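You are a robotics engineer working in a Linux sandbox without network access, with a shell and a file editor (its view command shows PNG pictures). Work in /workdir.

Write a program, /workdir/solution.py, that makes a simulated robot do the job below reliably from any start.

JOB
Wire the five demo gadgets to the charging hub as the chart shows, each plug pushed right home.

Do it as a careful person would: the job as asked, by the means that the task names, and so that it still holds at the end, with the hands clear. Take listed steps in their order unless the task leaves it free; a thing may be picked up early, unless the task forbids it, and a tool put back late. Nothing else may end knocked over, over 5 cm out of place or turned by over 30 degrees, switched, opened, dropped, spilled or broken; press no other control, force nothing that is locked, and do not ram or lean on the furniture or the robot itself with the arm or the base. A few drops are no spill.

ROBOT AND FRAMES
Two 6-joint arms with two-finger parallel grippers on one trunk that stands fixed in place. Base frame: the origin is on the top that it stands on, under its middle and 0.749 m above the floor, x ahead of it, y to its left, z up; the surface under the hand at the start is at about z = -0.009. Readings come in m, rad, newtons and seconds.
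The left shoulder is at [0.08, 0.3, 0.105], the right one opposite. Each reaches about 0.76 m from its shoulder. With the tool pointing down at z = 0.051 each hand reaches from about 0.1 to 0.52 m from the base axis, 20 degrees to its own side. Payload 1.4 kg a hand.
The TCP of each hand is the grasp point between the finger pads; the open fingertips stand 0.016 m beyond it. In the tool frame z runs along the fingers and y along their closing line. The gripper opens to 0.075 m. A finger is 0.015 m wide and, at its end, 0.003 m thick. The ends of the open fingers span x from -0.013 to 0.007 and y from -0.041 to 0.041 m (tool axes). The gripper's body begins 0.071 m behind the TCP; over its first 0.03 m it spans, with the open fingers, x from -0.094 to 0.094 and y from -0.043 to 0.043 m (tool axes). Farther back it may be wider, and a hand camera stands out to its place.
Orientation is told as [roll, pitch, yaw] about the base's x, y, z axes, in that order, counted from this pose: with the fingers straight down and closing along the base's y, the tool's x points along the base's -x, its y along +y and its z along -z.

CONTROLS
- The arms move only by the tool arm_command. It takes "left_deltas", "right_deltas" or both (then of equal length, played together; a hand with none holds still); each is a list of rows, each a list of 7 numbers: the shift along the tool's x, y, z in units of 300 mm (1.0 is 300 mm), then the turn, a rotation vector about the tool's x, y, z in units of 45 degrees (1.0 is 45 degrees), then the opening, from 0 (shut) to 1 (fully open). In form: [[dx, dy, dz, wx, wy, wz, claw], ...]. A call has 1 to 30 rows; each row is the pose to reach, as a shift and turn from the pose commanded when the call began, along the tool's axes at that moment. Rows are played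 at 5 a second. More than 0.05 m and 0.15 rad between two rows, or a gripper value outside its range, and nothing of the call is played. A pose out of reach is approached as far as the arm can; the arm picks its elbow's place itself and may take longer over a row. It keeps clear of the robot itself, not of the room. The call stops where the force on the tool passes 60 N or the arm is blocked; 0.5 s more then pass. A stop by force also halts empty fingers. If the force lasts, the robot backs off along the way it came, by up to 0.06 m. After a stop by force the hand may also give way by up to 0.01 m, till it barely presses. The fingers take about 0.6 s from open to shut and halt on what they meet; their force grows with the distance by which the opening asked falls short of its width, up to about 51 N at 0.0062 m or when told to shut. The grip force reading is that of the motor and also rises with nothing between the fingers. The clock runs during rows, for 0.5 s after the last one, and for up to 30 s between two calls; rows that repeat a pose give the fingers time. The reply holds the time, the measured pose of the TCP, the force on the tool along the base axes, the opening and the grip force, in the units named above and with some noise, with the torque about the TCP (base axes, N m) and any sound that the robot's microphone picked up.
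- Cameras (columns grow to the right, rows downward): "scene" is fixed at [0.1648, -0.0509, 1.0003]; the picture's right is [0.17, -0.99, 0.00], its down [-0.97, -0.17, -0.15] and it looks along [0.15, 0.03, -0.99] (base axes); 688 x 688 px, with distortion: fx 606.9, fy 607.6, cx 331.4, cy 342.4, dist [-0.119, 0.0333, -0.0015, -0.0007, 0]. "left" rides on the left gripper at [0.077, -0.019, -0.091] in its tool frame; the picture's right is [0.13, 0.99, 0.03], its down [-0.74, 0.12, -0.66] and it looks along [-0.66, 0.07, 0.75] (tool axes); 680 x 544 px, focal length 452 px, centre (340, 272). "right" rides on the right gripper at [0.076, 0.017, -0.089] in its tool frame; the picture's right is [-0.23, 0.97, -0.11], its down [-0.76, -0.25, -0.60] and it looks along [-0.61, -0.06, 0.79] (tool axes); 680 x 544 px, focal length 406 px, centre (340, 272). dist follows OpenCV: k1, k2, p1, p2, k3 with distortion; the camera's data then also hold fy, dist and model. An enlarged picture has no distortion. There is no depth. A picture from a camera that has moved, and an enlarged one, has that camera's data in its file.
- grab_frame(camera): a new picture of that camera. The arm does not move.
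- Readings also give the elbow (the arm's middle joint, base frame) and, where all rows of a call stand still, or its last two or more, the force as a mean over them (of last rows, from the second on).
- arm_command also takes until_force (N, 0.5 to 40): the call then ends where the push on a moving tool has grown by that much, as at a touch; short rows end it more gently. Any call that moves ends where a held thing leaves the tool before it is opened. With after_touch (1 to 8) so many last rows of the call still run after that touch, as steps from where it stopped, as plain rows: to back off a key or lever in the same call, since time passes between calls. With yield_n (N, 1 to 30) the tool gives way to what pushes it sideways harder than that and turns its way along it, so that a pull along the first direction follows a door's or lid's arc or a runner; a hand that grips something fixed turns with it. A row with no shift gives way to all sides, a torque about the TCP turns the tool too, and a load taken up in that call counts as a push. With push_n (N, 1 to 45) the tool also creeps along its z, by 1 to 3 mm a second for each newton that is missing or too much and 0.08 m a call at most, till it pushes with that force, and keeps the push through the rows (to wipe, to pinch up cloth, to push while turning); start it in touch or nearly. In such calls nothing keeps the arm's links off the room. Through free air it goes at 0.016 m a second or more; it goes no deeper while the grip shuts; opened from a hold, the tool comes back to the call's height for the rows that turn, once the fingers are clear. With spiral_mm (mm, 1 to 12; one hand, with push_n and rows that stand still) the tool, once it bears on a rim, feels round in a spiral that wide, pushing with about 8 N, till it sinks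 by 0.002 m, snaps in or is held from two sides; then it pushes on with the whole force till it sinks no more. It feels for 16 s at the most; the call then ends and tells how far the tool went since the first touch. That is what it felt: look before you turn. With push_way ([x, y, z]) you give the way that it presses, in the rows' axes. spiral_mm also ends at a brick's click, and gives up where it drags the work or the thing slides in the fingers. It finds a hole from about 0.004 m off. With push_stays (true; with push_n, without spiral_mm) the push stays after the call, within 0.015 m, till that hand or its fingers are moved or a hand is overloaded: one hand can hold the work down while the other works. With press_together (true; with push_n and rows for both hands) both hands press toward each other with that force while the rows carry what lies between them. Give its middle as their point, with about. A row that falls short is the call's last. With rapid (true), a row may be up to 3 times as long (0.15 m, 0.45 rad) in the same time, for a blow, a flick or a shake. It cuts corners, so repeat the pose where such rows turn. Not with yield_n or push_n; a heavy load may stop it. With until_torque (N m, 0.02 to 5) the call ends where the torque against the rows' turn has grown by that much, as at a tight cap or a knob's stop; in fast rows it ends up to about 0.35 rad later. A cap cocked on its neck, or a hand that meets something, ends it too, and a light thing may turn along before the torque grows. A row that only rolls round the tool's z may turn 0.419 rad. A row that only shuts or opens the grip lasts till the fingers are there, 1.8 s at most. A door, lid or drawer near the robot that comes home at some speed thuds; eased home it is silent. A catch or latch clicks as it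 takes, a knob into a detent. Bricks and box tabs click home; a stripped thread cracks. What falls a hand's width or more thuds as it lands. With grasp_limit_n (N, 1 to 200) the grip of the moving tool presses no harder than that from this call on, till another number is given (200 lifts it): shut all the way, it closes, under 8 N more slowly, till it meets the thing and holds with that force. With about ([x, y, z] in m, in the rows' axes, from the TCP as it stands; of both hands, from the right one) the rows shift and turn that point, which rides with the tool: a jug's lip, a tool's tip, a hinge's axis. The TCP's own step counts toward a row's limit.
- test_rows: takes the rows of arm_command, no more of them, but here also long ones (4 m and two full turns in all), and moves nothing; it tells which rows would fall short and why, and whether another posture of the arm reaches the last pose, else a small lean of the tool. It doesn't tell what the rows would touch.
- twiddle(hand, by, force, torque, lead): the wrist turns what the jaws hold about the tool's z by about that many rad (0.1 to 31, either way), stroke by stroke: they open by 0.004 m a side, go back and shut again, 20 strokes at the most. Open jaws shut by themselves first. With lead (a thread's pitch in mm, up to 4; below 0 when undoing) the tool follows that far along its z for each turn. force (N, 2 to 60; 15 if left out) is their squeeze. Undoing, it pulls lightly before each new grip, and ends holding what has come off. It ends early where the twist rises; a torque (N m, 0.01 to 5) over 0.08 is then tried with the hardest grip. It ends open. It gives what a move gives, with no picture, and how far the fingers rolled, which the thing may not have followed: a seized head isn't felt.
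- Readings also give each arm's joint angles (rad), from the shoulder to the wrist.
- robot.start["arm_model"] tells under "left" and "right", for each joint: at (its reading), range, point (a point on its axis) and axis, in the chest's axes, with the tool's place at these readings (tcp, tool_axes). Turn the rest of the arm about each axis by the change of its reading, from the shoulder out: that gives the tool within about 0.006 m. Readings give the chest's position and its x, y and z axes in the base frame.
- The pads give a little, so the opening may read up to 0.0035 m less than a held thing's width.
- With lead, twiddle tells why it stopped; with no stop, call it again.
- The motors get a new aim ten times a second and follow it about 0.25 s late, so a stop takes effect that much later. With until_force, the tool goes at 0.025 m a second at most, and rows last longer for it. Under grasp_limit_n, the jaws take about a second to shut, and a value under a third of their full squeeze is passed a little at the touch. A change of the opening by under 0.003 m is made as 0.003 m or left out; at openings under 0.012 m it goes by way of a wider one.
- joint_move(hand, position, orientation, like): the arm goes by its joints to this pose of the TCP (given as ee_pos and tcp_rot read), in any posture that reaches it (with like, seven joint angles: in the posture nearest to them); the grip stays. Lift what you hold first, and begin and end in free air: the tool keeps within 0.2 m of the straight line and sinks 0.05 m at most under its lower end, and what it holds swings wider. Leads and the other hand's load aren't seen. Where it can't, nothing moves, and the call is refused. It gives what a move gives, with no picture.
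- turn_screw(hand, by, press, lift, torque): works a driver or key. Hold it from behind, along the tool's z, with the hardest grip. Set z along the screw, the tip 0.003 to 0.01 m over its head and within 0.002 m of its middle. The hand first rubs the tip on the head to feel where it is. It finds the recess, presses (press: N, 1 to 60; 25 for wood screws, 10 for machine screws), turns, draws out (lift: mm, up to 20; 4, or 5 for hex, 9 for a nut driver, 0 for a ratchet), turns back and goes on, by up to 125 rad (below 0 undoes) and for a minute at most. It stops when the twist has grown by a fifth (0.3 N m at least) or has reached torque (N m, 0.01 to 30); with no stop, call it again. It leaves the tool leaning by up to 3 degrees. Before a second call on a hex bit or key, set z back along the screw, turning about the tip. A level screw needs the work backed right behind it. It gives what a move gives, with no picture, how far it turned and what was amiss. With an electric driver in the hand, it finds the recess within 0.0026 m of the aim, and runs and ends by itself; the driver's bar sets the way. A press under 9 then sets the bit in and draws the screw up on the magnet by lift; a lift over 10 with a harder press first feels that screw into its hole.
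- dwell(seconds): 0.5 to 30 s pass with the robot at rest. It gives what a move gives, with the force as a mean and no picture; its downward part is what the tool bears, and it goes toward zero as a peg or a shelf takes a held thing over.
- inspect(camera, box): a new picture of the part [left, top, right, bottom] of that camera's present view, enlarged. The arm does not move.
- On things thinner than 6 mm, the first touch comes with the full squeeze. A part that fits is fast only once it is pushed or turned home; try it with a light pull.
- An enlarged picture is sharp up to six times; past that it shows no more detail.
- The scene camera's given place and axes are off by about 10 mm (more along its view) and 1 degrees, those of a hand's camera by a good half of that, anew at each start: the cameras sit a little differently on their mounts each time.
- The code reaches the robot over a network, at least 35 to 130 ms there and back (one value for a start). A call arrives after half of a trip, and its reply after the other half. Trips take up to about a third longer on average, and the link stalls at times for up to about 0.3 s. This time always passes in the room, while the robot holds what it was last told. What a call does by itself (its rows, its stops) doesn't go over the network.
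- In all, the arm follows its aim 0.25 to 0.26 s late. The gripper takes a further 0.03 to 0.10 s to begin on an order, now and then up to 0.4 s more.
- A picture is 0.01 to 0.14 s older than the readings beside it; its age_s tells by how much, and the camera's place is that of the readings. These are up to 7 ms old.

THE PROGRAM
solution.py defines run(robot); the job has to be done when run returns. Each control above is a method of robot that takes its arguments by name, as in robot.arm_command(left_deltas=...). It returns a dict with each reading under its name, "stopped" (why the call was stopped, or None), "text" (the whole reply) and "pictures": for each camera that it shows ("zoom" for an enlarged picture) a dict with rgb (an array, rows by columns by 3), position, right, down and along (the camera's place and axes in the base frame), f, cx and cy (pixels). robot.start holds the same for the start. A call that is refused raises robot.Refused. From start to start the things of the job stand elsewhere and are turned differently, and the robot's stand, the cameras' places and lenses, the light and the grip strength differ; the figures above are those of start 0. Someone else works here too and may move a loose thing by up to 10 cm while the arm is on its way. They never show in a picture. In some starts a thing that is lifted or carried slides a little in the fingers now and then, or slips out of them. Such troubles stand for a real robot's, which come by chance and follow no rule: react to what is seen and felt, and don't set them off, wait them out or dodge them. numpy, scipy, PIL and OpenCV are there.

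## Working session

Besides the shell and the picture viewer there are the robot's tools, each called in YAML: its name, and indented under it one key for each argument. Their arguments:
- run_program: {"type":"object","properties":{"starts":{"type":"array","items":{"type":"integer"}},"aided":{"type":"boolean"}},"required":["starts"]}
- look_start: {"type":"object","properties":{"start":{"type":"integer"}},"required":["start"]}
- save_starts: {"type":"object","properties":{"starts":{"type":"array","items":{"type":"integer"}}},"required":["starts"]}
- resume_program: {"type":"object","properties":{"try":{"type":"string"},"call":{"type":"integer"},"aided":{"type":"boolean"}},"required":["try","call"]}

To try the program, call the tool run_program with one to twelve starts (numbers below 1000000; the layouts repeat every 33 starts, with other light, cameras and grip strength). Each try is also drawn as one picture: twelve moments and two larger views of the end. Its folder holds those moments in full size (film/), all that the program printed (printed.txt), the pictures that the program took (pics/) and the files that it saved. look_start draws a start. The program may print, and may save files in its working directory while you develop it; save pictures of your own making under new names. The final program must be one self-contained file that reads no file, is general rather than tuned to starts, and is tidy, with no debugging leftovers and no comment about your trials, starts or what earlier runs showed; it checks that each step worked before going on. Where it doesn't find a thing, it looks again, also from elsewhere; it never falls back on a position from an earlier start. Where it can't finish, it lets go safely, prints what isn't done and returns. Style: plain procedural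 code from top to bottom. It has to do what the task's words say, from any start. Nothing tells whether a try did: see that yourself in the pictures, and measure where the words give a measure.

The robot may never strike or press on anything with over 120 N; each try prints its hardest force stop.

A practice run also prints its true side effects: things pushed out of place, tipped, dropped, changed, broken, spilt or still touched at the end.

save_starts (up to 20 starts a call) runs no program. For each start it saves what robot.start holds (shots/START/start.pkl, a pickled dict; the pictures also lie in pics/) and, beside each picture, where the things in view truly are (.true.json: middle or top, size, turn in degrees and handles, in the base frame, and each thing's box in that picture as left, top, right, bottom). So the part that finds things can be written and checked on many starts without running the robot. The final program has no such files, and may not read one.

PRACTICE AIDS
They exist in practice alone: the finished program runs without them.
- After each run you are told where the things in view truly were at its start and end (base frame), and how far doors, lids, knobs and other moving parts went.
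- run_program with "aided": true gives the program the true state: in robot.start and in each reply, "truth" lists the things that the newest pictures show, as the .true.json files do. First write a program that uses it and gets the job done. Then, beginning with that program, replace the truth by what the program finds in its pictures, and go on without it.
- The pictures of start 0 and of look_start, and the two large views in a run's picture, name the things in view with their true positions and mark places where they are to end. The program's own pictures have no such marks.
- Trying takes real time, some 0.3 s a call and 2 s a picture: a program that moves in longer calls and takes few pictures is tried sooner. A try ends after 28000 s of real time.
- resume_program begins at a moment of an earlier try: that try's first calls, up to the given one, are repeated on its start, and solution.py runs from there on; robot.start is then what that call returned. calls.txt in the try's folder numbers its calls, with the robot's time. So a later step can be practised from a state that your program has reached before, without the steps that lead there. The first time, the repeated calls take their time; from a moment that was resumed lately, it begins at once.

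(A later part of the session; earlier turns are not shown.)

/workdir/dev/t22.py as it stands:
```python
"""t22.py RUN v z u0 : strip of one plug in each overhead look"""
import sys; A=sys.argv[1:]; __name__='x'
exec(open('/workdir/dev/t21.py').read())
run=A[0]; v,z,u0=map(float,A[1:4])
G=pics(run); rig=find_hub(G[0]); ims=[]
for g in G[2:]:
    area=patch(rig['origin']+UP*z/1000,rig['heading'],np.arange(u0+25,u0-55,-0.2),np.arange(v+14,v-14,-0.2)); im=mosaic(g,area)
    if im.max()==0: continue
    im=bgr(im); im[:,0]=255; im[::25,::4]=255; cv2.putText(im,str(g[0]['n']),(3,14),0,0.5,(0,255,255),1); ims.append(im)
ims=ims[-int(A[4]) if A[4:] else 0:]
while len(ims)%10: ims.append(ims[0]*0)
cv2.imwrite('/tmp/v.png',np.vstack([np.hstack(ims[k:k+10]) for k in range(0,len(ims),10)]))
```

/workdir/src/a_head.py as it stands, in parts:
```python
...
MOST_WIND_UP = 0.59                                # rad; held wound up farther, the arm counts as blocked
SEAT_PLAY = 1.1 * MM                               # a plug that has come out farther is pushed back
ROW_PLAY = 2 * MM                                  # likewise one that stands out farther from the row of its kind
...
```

```bash
cd /workdir && grep -v '# DEV$' src/k_act.py | sed -n 150,480p; grep -v '# DEV$' src/l_run.py
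```

```text
        elif action == "plug in" and abs(arm["gap"] + PAD_GIVE - size[2]) < 0.001:
            note_failure(job, "on edge")
            return None
        set_fingers(arm, size[1] + FINGER_PLAY)
    return None


def take_cord(world, arm, job, spot, grip):
    """Close the fingers on the job's cord near this spot."""
    picture = look(arm, spot[0], 1.5)
    across = np.arange(-35, 35.1, 0.5)
    area = patch(spot[0], heading_of(spot[1][:, 0]), np.arange(-4, 5), across)
    mask = colour_masks(picture["rgb"], [world["hues"][job["lead"]]])[0]
    cover = ndimage.gaussian_filter1d(sample(mask, project(picture, area)).mean(0), 3)
    best = np.argmax(cover - 0.005 * np.abs(across))
    if cover[best] < 0.3:
        return False
    grasp = chain((area[4, best], spot[1]), grip)
    close_in(arm, grasp, 0.018)
    lower(arm, grasp, 0.02)
    pinch(arm, 0.005)
    return arm["gap"] < 0.005


def let_go(arm):
    """Open the fingers a little and draw them back along their length."""
    set_fingers(arm, max(arm["gap"] + 0.01, 0.016))
    move(arm, arm["aim"][0] - 0.03 * arm["aim"][1][:, 2], step=0.01)


def back_off(world, arm):
    """Draw the hand straight back from the sockets."""
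    move(arm, arm["p"] - world["rig"]["axes"][:, 0] * max(in_rig(world, arm["p"])[0] + 0.1, 0), step=0.02)


def lay_down(world, arm, pose, height):
    """Carry what the hand holds at this height to the pose, and leave it on the table."""
    if travel(world, arm, (pose[0] + 0.02 * UP, pose[1]), height=height):
        lower(arm, pose, 0.02)
    let_go(arm)


def lay_plug(world, arm, pose, grip, height):
    """Lay a plug down from behind, so that its cord trails in line with it."""
    ahead = chain(pose, inverse(grip))[1][:, 0]
    starts = [(pose[0] - run * ahead + 0.03 * UP, pose[1]) for run in (0.07, 0.05, 0.03)]
    start = next((each for each in starts if strain(world, arm, each) < 0.7 and within_reach(world, arm, each)), None)
    if start:
        travel(world, arm, start, height=height)
    lay_down(world, arm, pose, 0.03 if start else height)


def put_back(world, job, arm, grip, spot):
    """Lay a plug that didn't go in where it can be taken again, or else at the spot that it came from."""
    pose = laying_pose(world, arm, laying_places(world, job), grip)[1]
    lay_plug(world, arm, pose if pose and within_reach(world, arm, pose) else chain(spot, grip), grip, CARRY_HEIGHT)


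# ---------------------------------------------------------------- plugging in

def plugging_pose(world, arm, job, held, tip_place):
    """The tool's pose that holds the plug square to the sockets with its tip here, and that tip in the tool's frame.

    The hand leans back a little more where it would meet a tall gadget before the plug is home.
    """
    size, (heel, tilt) = plug_size(world, job["kind"]), heel_and_tilt(held)
    needed = np.interp(size[0] / 2 - heel[0], *TILT_AT_TALL_GADGET) * (job["kind"] == "small")
    axes = world["rig"]["axes"] @ turn([0, -np.clip(needed - tilt, 0, 3 * DEG), 0])
    tip = chain((np.zeros(3), arm["lean"]), chain(held, (np.array([size[0] / 2 + size[4], 0, 0]), np.eye(3))))
    return chain((tip_place, axes), inverse(tip)), tip[0]


def sighting_offset(world, arm, job, held):
    """Where to set the plug's tip on the face so that the camera sees the socket over the plug, between the fingers."""
    size = plug_size(world, job["kind"])
    eye = (arm["camera"]["position"] + arm["camera shift"] - held[0]) @ held[1]
    notch = np.array([0, 0, (size[2] + SOCKET_SIZE[job["kind"]][1]) / 2 + 0.0018])
    stretch = (size[0] / 2 + size[4] - eye[0]) / (size[0] / 2 - np.array([0, 0.01, 0]) - eye[0])
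    return world["rig"]["axes"] @ ((eye + (notch - eye) * stretch) * [0, -1, -1])


def pass_loops(world, arm, job):
    """Carry the plug round the finished loops that lie over its cord, so that it doesn't wrap them."""
    if any(lies_under(world, job, lead) and link_cost(world, job["lead"], lead) > 1 for lead in finished_leads(world)):
        rig = world["rig"]
        start = in_rig(world, arm["p"])[1]
        for v in (0.7 * start + 0.3 * job["socket"][1], 0.25 * start + 0.75 * np.clip(job["socket"][1], -0.1, 0.1)):
            p = np.maximum(rig["origin"] + rig["axes"] @ [-0.2, v, 0.05], [0.15, -1, -1])
            pose = p, attitude(heading_of(outward(arm, p)), 35 * DEG)
            if cord_reaches(world, job, p, -0.03) and strain(world, arm, pose) < 0.7 and within_reach(world, arm, pose):
                travel(world, arm, pose, height=p[2])


def viewing_poses(world, arm, job, held, socket):
    """Poses that hold the plug aside from its socket. Those near the arm's base come last, and nearer the socket."""
    axes, aside, poses = world["rig"]["axes"], -np.sign(arm["camera"]["position"][1]), []
    for u, v, w in ((-35, 24, 13 if job["kind"] == "large" else 20), (-35, -38, 30), (-30, 40, 25), (-45, 25, 45)):
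        p, R = plugging_pose(world, arm, job, held, socket + axes @ [u, v * aside, w] * MM)[0]
        lack = max(0.005 - clearance({"table": world["table"]}, arm, [(p, R)], arm["gap"])[0], 0)
        poses.append((lack, (p + axes[:, 0] * min(lack, -u * MM - 0.016), R)))
    return [pose for _, pose in sorted(poses, key=lambda choice: choice[0])]


def first_look(world, arm, job, held):
    """Hold the plug aside and find its socket. Returns the plug's pose in the hand, the socket and the camera's place.

    A socket that cords hide from all sides is taken to be in line with the others, until it is seen from close by.
    """
    rig, kind = world["rig"], job["kind"]
    expected, best = arm["origin"] + rig["axes"] @ job["socket"], (0.63, None, None)
    for pose in viewing_poses(world, arm, job, held, expected):
        travel(world, arm, pose)
        take_lean(arm, rig)
        seen = held_plug(world, arm, job, held)
        picture = look(arm, expected, 3.5)
        socket, score = find_socket(picture, rig, kind, world["scale"][kind], expected, 0.02)
        if score < 0.8:
            socket = on_face(rig, picture["position"], socket, expected)
        confirmed = best[1] is not None and np.linalg.norm(((socket - best[1]) @ rig["axes"])[1:]) < 0.006
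        best = max(best, (score, socket, picture["position"]), key=lambda sighting: sighting[0])
        if arm["gap"] < 0.006 or (seen and (best[0] > 0.75 or confirmed)):
            break
    return (seen, expected, picture["position"]) if best[1] is None else (seen, *best[1:])


def sight_socket(world, arm, job, held, socket, eye):
    """Set the plug's tip on the face under the socket, and find the socket anew from there.

    None if something holds the hand back.
    """
    rig, kind = world["rig"], job["kind"]
    for _ in range(5):
        pose, tip = plugging_pose(world, arm, job, held, socket + sighting_offset(world, arm, job, held))
        error = poke(arm, pose, tip, rig["axes"][:, 0]) @ rig["axes"]
        socket = on_face(rig, eye, socket, place_of(arm, tip))
        if (np.abs(error) < [0.002, 0.0012, 0.0012]).all() or np.linalg.norm(error) > 0.025:
            break
    if np.linalg.norm(error) > 0.01:
        return None
    picture = look(arm, socket - 0.008 * UP, 3.2)
    p, R = chain((picture["p"], picture["R"]), held)
    body = cv2.convexHull(project(picture, p + body_points(plug_size(world, kind)) @ R.T).astype(np.int32))
    hidden = cv2.fillConvexPoly(gripper_mask(picture, 0.0004), body, 1)
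    seen, score = find_socket(picture, rig, kind, world["scale"][kind], socket, 0.006, hidden)
    return seen if score > 0.56 else socket


def push_home(world, arm, job, held, target):
    """Set the plug's tip on the target, wiggle it in and push. Returns "home", "stuck" or "missed"."""
    axes = world["rig"]["axes"]
    inward, left, _ = axes.T
    pose, tip = plugging_pose(world, arm, job, held, target)

    def depth():
        return (place_of(arm, tip) - target) @ inward

    def push(*efforts):
        aims = []
        for ahead, aside, nod in efforts:
            R = turn(-left * nod * DEG) @ pose[1]
            resting = target + arm["lag"] + depth() * inward - R @ tip, R
            aims.append(wound_up(arm, resting, tip, ahead * inward + aside * left))
        play(arm, through([arm["aim"]] + aims))

    for count in range(6):
        error = poke(arm, pose, tip, inward) @ axes
        if error[0] > 0.0012 or (np.abs(error[1:]) < np.array([1.0, 0.5]) * (1 + 0.15 * count) * MM).all():
            break
    snaps, rim = arm["heard"].count("snap"), np.clip(error[0], -0.0008, 0) + 0.001
    push(*[(2, sway, 0) for sway in SWAYS], *[(force, 0, 0) for force in (5, 8, 11, 14, 14)])
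    for force in PUSHES + (None,):
        push((6, 0, 0), (2, 0, 0))
        if arm["heard"].count("snap") > snaps or depth() < rim or force is None:
            break
        nod = 3 * (force > PUSHES[0])
        push((force / 2, 0, -nod), (force, 0, -nod), (force, 1.5, nod), (force, -1.5, nod), (PUSHES[0], 0, 0))
    outcome = "home" if arm["heard"].count("snap") > snaps else "stuck" if force is None else "missed"
    push((0, 0, 0))
    for force in PULLS:
        if outcome != "home" and depth() > rim - 0.0005:
            push((-force / 2, 0, 0), (-force, 1, 0), (-force, -1, 0), (-force, 0, 0))
    return outcome


def plug_in(world, arm, job, held, grip):
    """Bring the held plug to its socket and push it home."""
    arm["lag"] = world["rig"]["axes"] @ USUAL_LAG
    pass_loops(world, arm, job)
    for heights in TRIAL_HEIGHTS:
        held, socket, eye = first_look(world, arm, job, held)
        if not held or grip_error(held, grip) > 1.8:
            break
        socket = sight_socket(world, arm, job, held, socket, eye)
        if socket is None:
            break
        for height in heights:
            outcome = push_home(world, arm, job, held, socket + UP * height * MM)
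            if outcome == "home":
                return True
            if outcome == "stuck":
                break
        move(arm, arm["p"] - 0.02 * world["rig"]["axes"][:, 0], arm["R"], 0.01)
    return False


def seat_firmly(world, arm, job):
    """Push the held plug to the bottom of its socket, as hard as the arm can without stopping and drawing back."""
    rest, inward = arm["aim"], world["rig"]["axes"][:, 0]
    for most in FIRM_PUSHES:
        aims = [wound_up(arm, rest, FINGERTIP, force * inward) for force in (most, most, most, 6, 2, 0)]
        wind_up = np.linalg.norm(turn_vector(aims[0][1] @ rest[1].T))
        if wind_up < MOST_WIND_UP and play(arm, through([arm["aim"]] + aims)):
            break
    job.update(done=True, hold=(arm, arm["p"], arm["R"]))


def seat_again(world, job):
    """Take a plug that its cord has drawn out a little, just where the hand let go of it, and push it back."""
    (arm, p, R), width = job["hold"], plug_size(world, job["kind"])[1]
    grasp = p - max(job["drawn"], 0.002) * world["rig"]["axes"][:, 0], R
    job["pushes"] += 1
    if travel(world, arm, (grasp[0] - 0.05 * R[:, 2], R), width + 1.5 * FINGER_PLAY):
        close_in(arm, grasp, arm["opening"])
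        lower(arm, grasp, -0.0025)
        pinch(arm, width)
        if arm["gap"] + PAD_GIVE > width - 0.0015:
            seat_firmly(world, arm, job)
        let_go(arm)


# ---------------------------------------------------------------- one step

def pick_up(world, job, step):
    """Take hold at the planned spot. Returns the plug's pose in the hand or whether the cord is held."""
    arm, action = step["arm"], step["action"]
    arm["lean"] = np.eye(3)
    if not travel(world, arm, hover_pose(chain(step["spot"], step["grip"])), 0.03):
        return None
    if action == "tug":
        return take_cord(world, arm, job, step["spot"], step["grip"])
    end = other_end(world, job) if action == "drag" else job
    pose, agreement = spot_plug(world, arm, end, step["spot"]) or (None, 0)
    if action == "take over":
        return pose and take_plug(world, job, step, pose)
    if pose is None:
        note_failure(end, "not there")
        return None
    if end is job and its_turn(world, job) and job["kind"] != "round" and agreement > 0.75:
        roll, standing = abs(roll_of(pose)), on_edge(world, job)
        if roll < HALF_ROLLED[0] if standing else roll > HALF_ROLLED[1]:
            note_failure(job, "flat" if standing else "on edge")
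            return None
    return take_plug(world, end, step, pose)


def hand_over(world, job, step):
    """Pass the plug to the other hand and return its pose there, or lay it down again and return None."""
    giver, taker = step["arm"], step["next"]["arm"]
    if travel(world, giver, step["next"]["offer"]):
        held = pick_up(world, job, step["next"])
        empty = giver if held else taker
        let_go(empty)
        move(empty, empty["aim"][0] - 0.04 * empty["aim"][1][:, 2])
        park(world, empty)
        if held:
            return held
    put_back(world, job, giver, step["grip"], step["spot"])
    return None


def carry_out(world, job, step):
    """Do one planned step, and note where it failed."""
    arm, grip, action = step["arm"], step["grip"], step["action"]
    note_failure(job, action + arm["name"])
    held = pick_up(world, job, step)
    if not held:
        return let_go(arm)
    job["misses"] = [miss for miss in job["misses"] if miss[1] not in ("on edge", "flat")]
    if action in ("tug", "drag"):
        return lay_down(world, arm, step["lay"], 0.035)
    if action == "shift":
        return lay_plug(world, arm, step["lay"], grip, 0.055)
    if action == "hand over":
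        arm, grip, held = step["next"]["arm"], step["next"]["grip"], hand_over(world, job, step)
    if held and grip_error(held, grip) < 1.6 and plug_in(world, arm, job, held, grip):
        seat_firmly(world, arm, job)
        job["seat"] = None
        let_go(arm)
    elif held and arm["gap"] > 0.005:
        put_back(world, job, arm, grip, step["spot"])
    elif held and arm["gap"] > 0.0005:
        back_off(world, arm)
        let_go(arm)
# ---------------------------------------------------------------- the job

def empty_hands(world):
    """Leave whatever the hands hold on the table in front of the hub."""
    for arm in sorted(world["arms"], key=lambda arm: -arm["opening"]):
        if arm["opening"] == 0 and other_arm(world, arm)["opening"] == 0:
            let_go(arm)
        elif arm["opening"] == 0:
            back_off(world, arm)
            lay_down(world, arm, (np.r_[arm["p"][:2], world["table"] + 0.016], arm["aim"][1]), 0.035)
        park(world, arm)


def choose_step(world, pending):
    """The least awkward job whose plug isn't very hard to get at, and its step; that is None if no job has one."""
    ranked = sorted(((awkwardness(world, job), job) for job in pending), key=lambda choice: choice[0])
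    best = np.inf, ranked[-1][1], None
    for cost, job in ranked:
        if cost >= best[0]:
            break
        if not job["plug"] or (not job["plug"]["score"] and job["turns"] % 3 == 2):
            look_with_hands(world)
        step = job["plug"] and plan_step(world, job)
        if step:
            best = min(best, (cost + 2 * max(step["cost"] - 4, 0), job, step), key=lambda choice: choice[0])
    return best[1:]


def wire_up(world):
    """Plug in one plug after another, looking at the table anew before each step."""
    while True:
        look_from_above(world)
        pending = [job for job in world["jobs"] if not job["done"] and job["turns"] < MOST_TURNS
                   and (its_turn(world, job) or hemmed_in(world, job))]
        loose = [job for job in world["jobs"] if job["done"] and job["drawn"] > SEAT_PLAY and job["pushes"] < 2]
        if loose and not pending:
            seat_again(world, loose[0])
            continue
        if not pending:
            return
        job, step = choose_step(world, pending)
        job["turns"] += 1 if step else 3
        try:
            if step:
                carry_out(world, job, step)
        except (world["robot"].Refused, ValueError, cv2.error) as trouble:
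            print(f"Broke off a step for {job['name']}: {trouble}")
            empty_hands(world)


def run(robot):
    world = {"robot": robot, "arms": [make_arm(robot, name) for name in ("left", "right")],
             "view": robot.start["pictures"]["scene"], "view's error": (np.zeros(3), np.eye(3)), "table": 0.0,
             "scale": dict.fromkeys(PLUG_SIZE, 1.0), "gadgets": {}, "jobs": [],
             "scale weight": {kind: spread ** -2 for kind, spread in SCALE_SPREAD.items()}}
    try:
        missing = take_stock(world)
        if missing:
            print(f"Nothing is wired: could not find {missing}.")
        else:
            wire_up(world)
        for arm in world["arms"]:
            park(world, arm)
    except (robot.Refused, ValueError, cv2.error) as trouble:
        print(f"Gave up the wiring: {trouble}")
    for job in world["jobs"]:
        if not job["done"]:
            print(f"Not plugged in: {job['name']}.")
        elif job["drawn"] > SEAT_PLAY:
            print(f"Plugged in, but not right home: {job['name']}.")
```

```bash
cd /workdir && python3 dev/t22.py 073_start214 104 66 61 20; grep -v '# DEV$' src/i_survey.py | sed -n 1,170p | grep -n -A75 'def seated_share' | cut -c1-130 | head -110
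```

```text
(no output)
```

View /tmp/v.png

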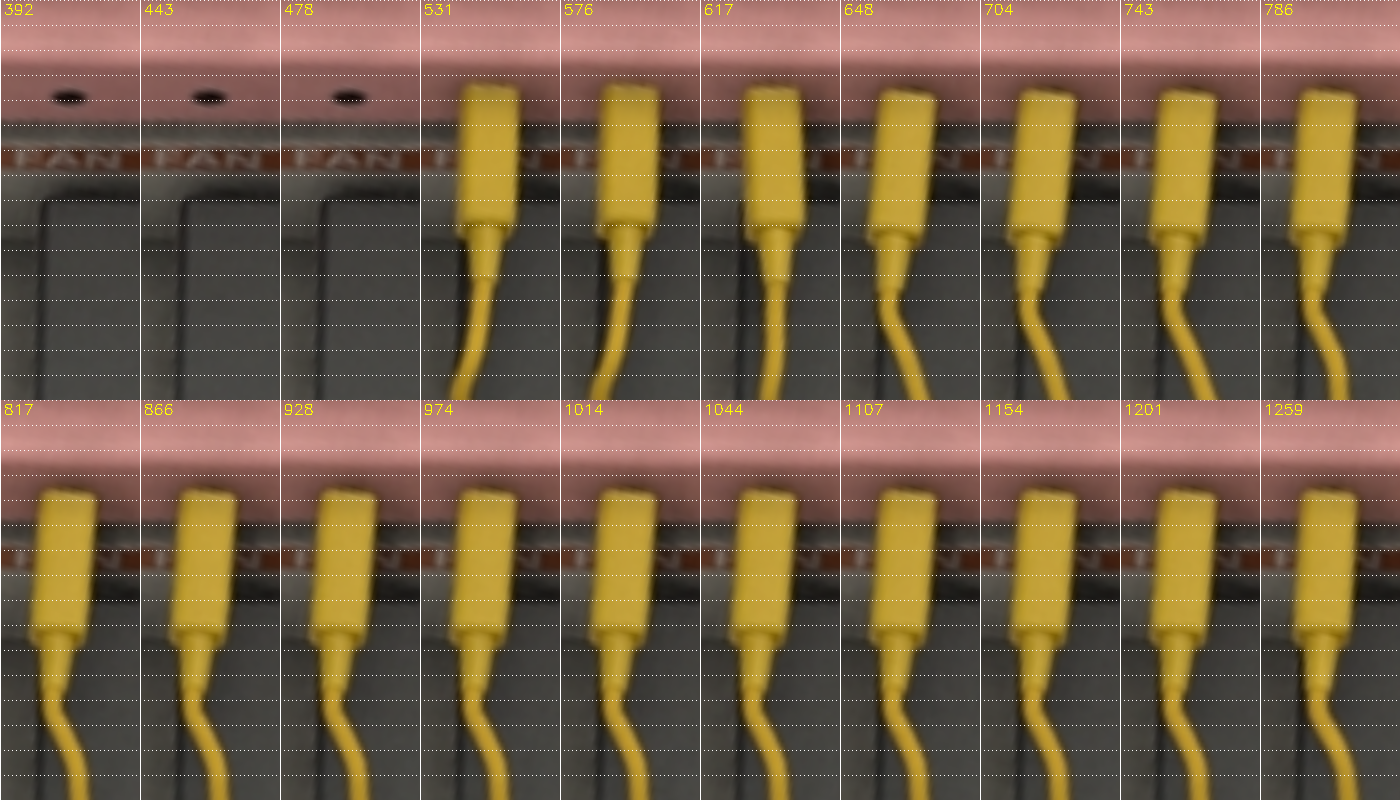

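```bash
cd /workdir && grep -n -A78 'def seated_share' solution.py | cut -c1-130; timeout 500 python3 dev/t24.py $(ls runs | grep -E '^071_'); python3 dev/t22.py 073_start222 41 19 0 10; cp /tmp/v.png /tmp/a.png;  python3 dev/t22.py 073_start218 -104 66 61 10; python3 -c "
import cv2,numpy as np
cv2.imwrite('/tmp/v.png',np.vstack([cv2.imread('/tmp/a.png')[40:330],cv2.imread('/tmp/v.png')[20:310]]))"
```

```text
1321:def seated_share(world, job, tiles):
1322-    """How much of a plug's body shows, from above, at the job's socket."""
1323-    area = patch(socket_place(world, job), world["rig"]["heading"], np.arange(-80, 41), np.arange(-60, 61))
1324-    mask = colour_masks(mosaic(tiles, area), [world["hues"][job["lead"]]])[0]
1325-    return cv2.blur(mask, (8, 22))[60:74, 52:69].max()
1326-
1327-
1328-def drawn_out(world, job, tiles):
1329-    """How far a plug has come out since it was first seen in its socket.
1330-
1331-    At the hub a cord may cover one end of its body, so there a shift has to match both ends better.
1332-    """
1333-    area = patch(socket_place(world, job), world["rig"]["heading"], np.arange(-80, 40, 0.2), np.arange(-60, 61))
1334-    mask = colour_masks(mosaic(tiles, area), [world["hues"][job["lead"]]], 0.23)[0].round()
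1335-    if job["seat"] is None:
1336-        job["seat"] = mask[220:450, 48:73]
1337-    shifts = np.arange(50, -1, -1)
1338-    misfit = cv2.matchTemplate(mask[170:450, 44:77], job["seat"], cv2.TM_SQDIFF).min(1)
1339-    return shifts[np.argmin(misfit + (6 if job["kind"] == "large" else 0.2) * shifts)] * 0.2 * MM
1340-
1341-
1342-def front_edge(world, job, tiles):
1343-    """How far ahead the body of a plugged-in plug ends; NaN where a cord hides that end."""
1344-    rig, at_hub, along = world["rig"], job["kind"] == "large", np.arange(-80, 40, 0.2)
1345-    u, _, w = (0, 0, PORT_HEIGHT) if at_hub else GADGET_SOCKET
1346-    centre = rig["origin"] + rig["axes"] @ [u, job["socket"][1], w]
1347-    image = mosaic(tiles, patch(centre, rig["heading"], along, np.arange(-60, 61)))
1348-    masks = colour_masks(image, world["hues"])
1349-    beyond = cv2.dilate(masks.max(0) if at_hub else 0.7 * masks[job["lead"]], np.ones((9, 1)))
1350-    contrast = np.linalg.norm(ndimage.gaussian_filter1d(image, 3, 0, order=1), axis=2)
1351-    edges = contrast * np.roll(masks[job["lead"]], 7, 0) * (1 - np.roll(beyond, -11, 0))
1352-    strength = edges[:, 52:69].sum(1) * (np.abs(along) < 14)
1353-    return along[strength.argmax()] * MM if strength.max() > 20 else np.nan
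1354-
1355-
1356-def out_of_line(world, tiles):
1357-    """How far each plug stands out from the row of its kind, where that is more than the picture leaves in doubt."""
1358-    jobs, slants = world["jobs"], np.arange(-0.05, 0.05, 0.0005)
1359-    fronts = [front_edge(world, job, tiles) for job in jobs] - np.outer(slants, [job["socket"][1] for job in jobs])
1360-    lacks = np.zeros_like(fronts)
1361-    for kind in PLUG_SIZE:
1362-        row = [job["kind"] == kind for job in jobs] & np.isfinite(fronts[0])
1363-        if row.any():
1364-            lacks[:, row] = (np.median if kind == "large" else np.max)(fronts[:, row], 1)[:, None] - fronts[:, row]
1365-    lack = lacks[np.minimum(np.abs(lacks), 1.5 * MM).sum(1).argmin()]
1366-    return lack * (lack > ROW_PLAY)
1367-
1368-
1369-def check_seats(world, tiles):
1370-    """Note how far each plugged-in plug has come out; one that is half out has to be plugged in anew."""
1371-    jobs, popped = world["jobs"], any("pop" in arm["heard"] for arm in world["arms"])
1372-    for job in jobs:
1373-        job["done"] = job["done"] and seated_share(world, job, tiles) > (0.6 if popped else 0.3)
1374-    lacks = out_of_line(world, tiles) if all(job["done"] for job in jobs) else np.zeros(len(jobs))
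1375-    for job, lack in zip(jobs, lacks):
1376-        if job["done"]:
1377-            half = PLUG_SIZE[job["kind"]][4] / 2
1378-            job["drawn"] = max(drawn_out(world, job, tiles), min(lack, half) if job["kind"] == "large" else lack)
1379-            job["done"] = bool(job["drawn"] <= half)
1380-    for arm in world["arms"]:
1381-        arm["heard"] = ""
1382-
1383-
1384-def look_from_above(world):
1385-    """Find the leads and their plugs as they lie now, and check those that are plugged in."""
1386-    for arm in world["arms"]:
1387-        park(world, arm)
1388-    area = TABLE_MAP[::10, 30:-30:10]
1389-    area = area[in_rig(world, area)[..., 0] < 0.1]
1390-    tiles = take_tiles(world, area, 0.8 * MM)
1391-    check_seats(world, tiles)
1392-    world["layers"], world["plugs"] = lead_layers(tiles, world["rig"], world["hues"]), [[] for _ in world["hues"]]
1393-    note_plugs(world, world["layers"], tiles[0]["position"])
1394-
1395-
1396-def look_with_hands(world):
1397-    """Search the table with the hands' cameras, for plugs that can't be seen from above."""
1398-    for arm in world["arms"]:
1399-        for picture in table_views(world, arm):
071_120 0.2 0.0 0.4 0.0 0.0 0.2 0.0 0.2 0.0 0.2
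071_121 0.0 0.0 0.0 0.0 0.0 0.2 0.0 0.0 0.2 0.2
071_130 0.2 0.0 0.4 0.0 0.0 0.2 0.0 0.4 0.0 0.2
071_133 0.0 0.0 0.0 0.0 0.0 0.2 0.0 0.4 0.2 0.0
071_157 0.0 0.0 0.0 0.0 0.0 0.0 0.0 0.2 0.0 0.2
071_159 0.0 0.0 0.0 0.0 0.0 0.0 0.0 0.0 0.0 0.0
071_160 0.0 0.0 0.0 0.0 0.0 0.2 0.0 0.0 0.2 0.0
071_170 0.0 0.2 0.0 0.0 0.0 0.0 0.0 0.0 0.2 0.4
```

View /tmp/v.png

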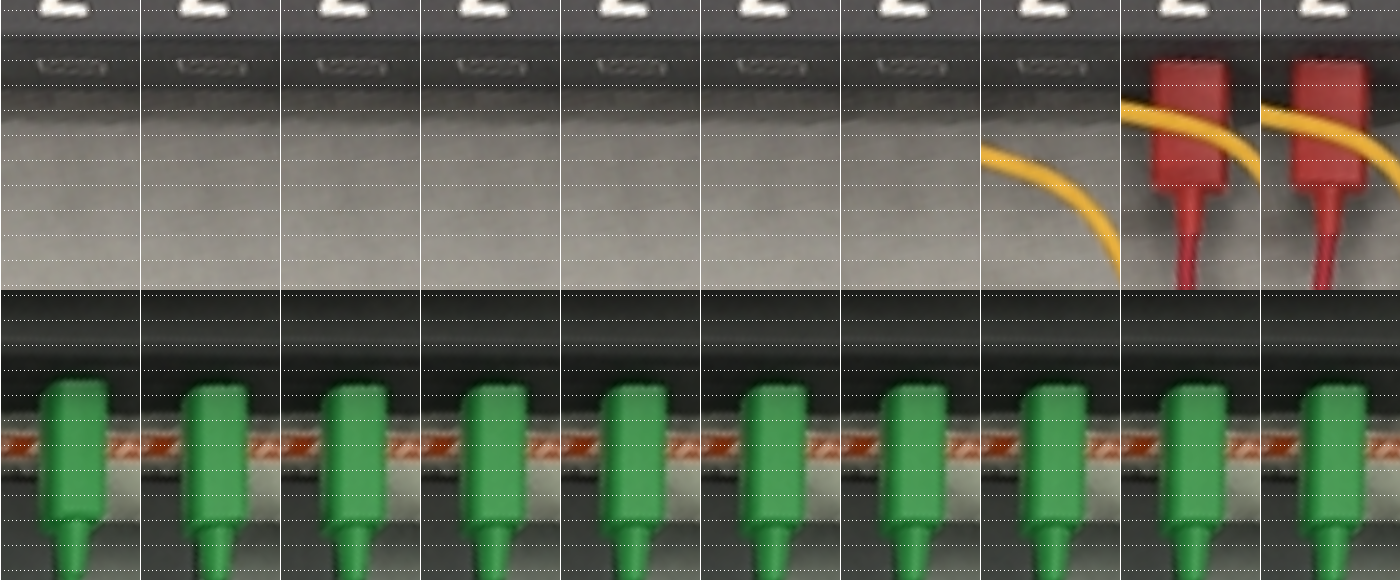

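```bash
cd /workdir && sed -i 's/^SEAT_PLAY = 1.1 \* MM/SEAT_PLAY = 0.9 * MM/' src/a_head.py && ./final.sh && python3 dev/lint.py solution.py; diff solution.py dev/snap/071/solution_final.txt; mkdir -p dev/snap/074 && cp src/*.py dev/snap/074/ && cp solution.py dev/snap/074/solution_final.txt
```

```text
59c59
< SEAT_PLAY = 0.9 * MM                               # a plug that has come out farther is pushed back
---
> SEAT_PLAY = 1.1 * MM                               # a plug that has come out farther is pushed back
```

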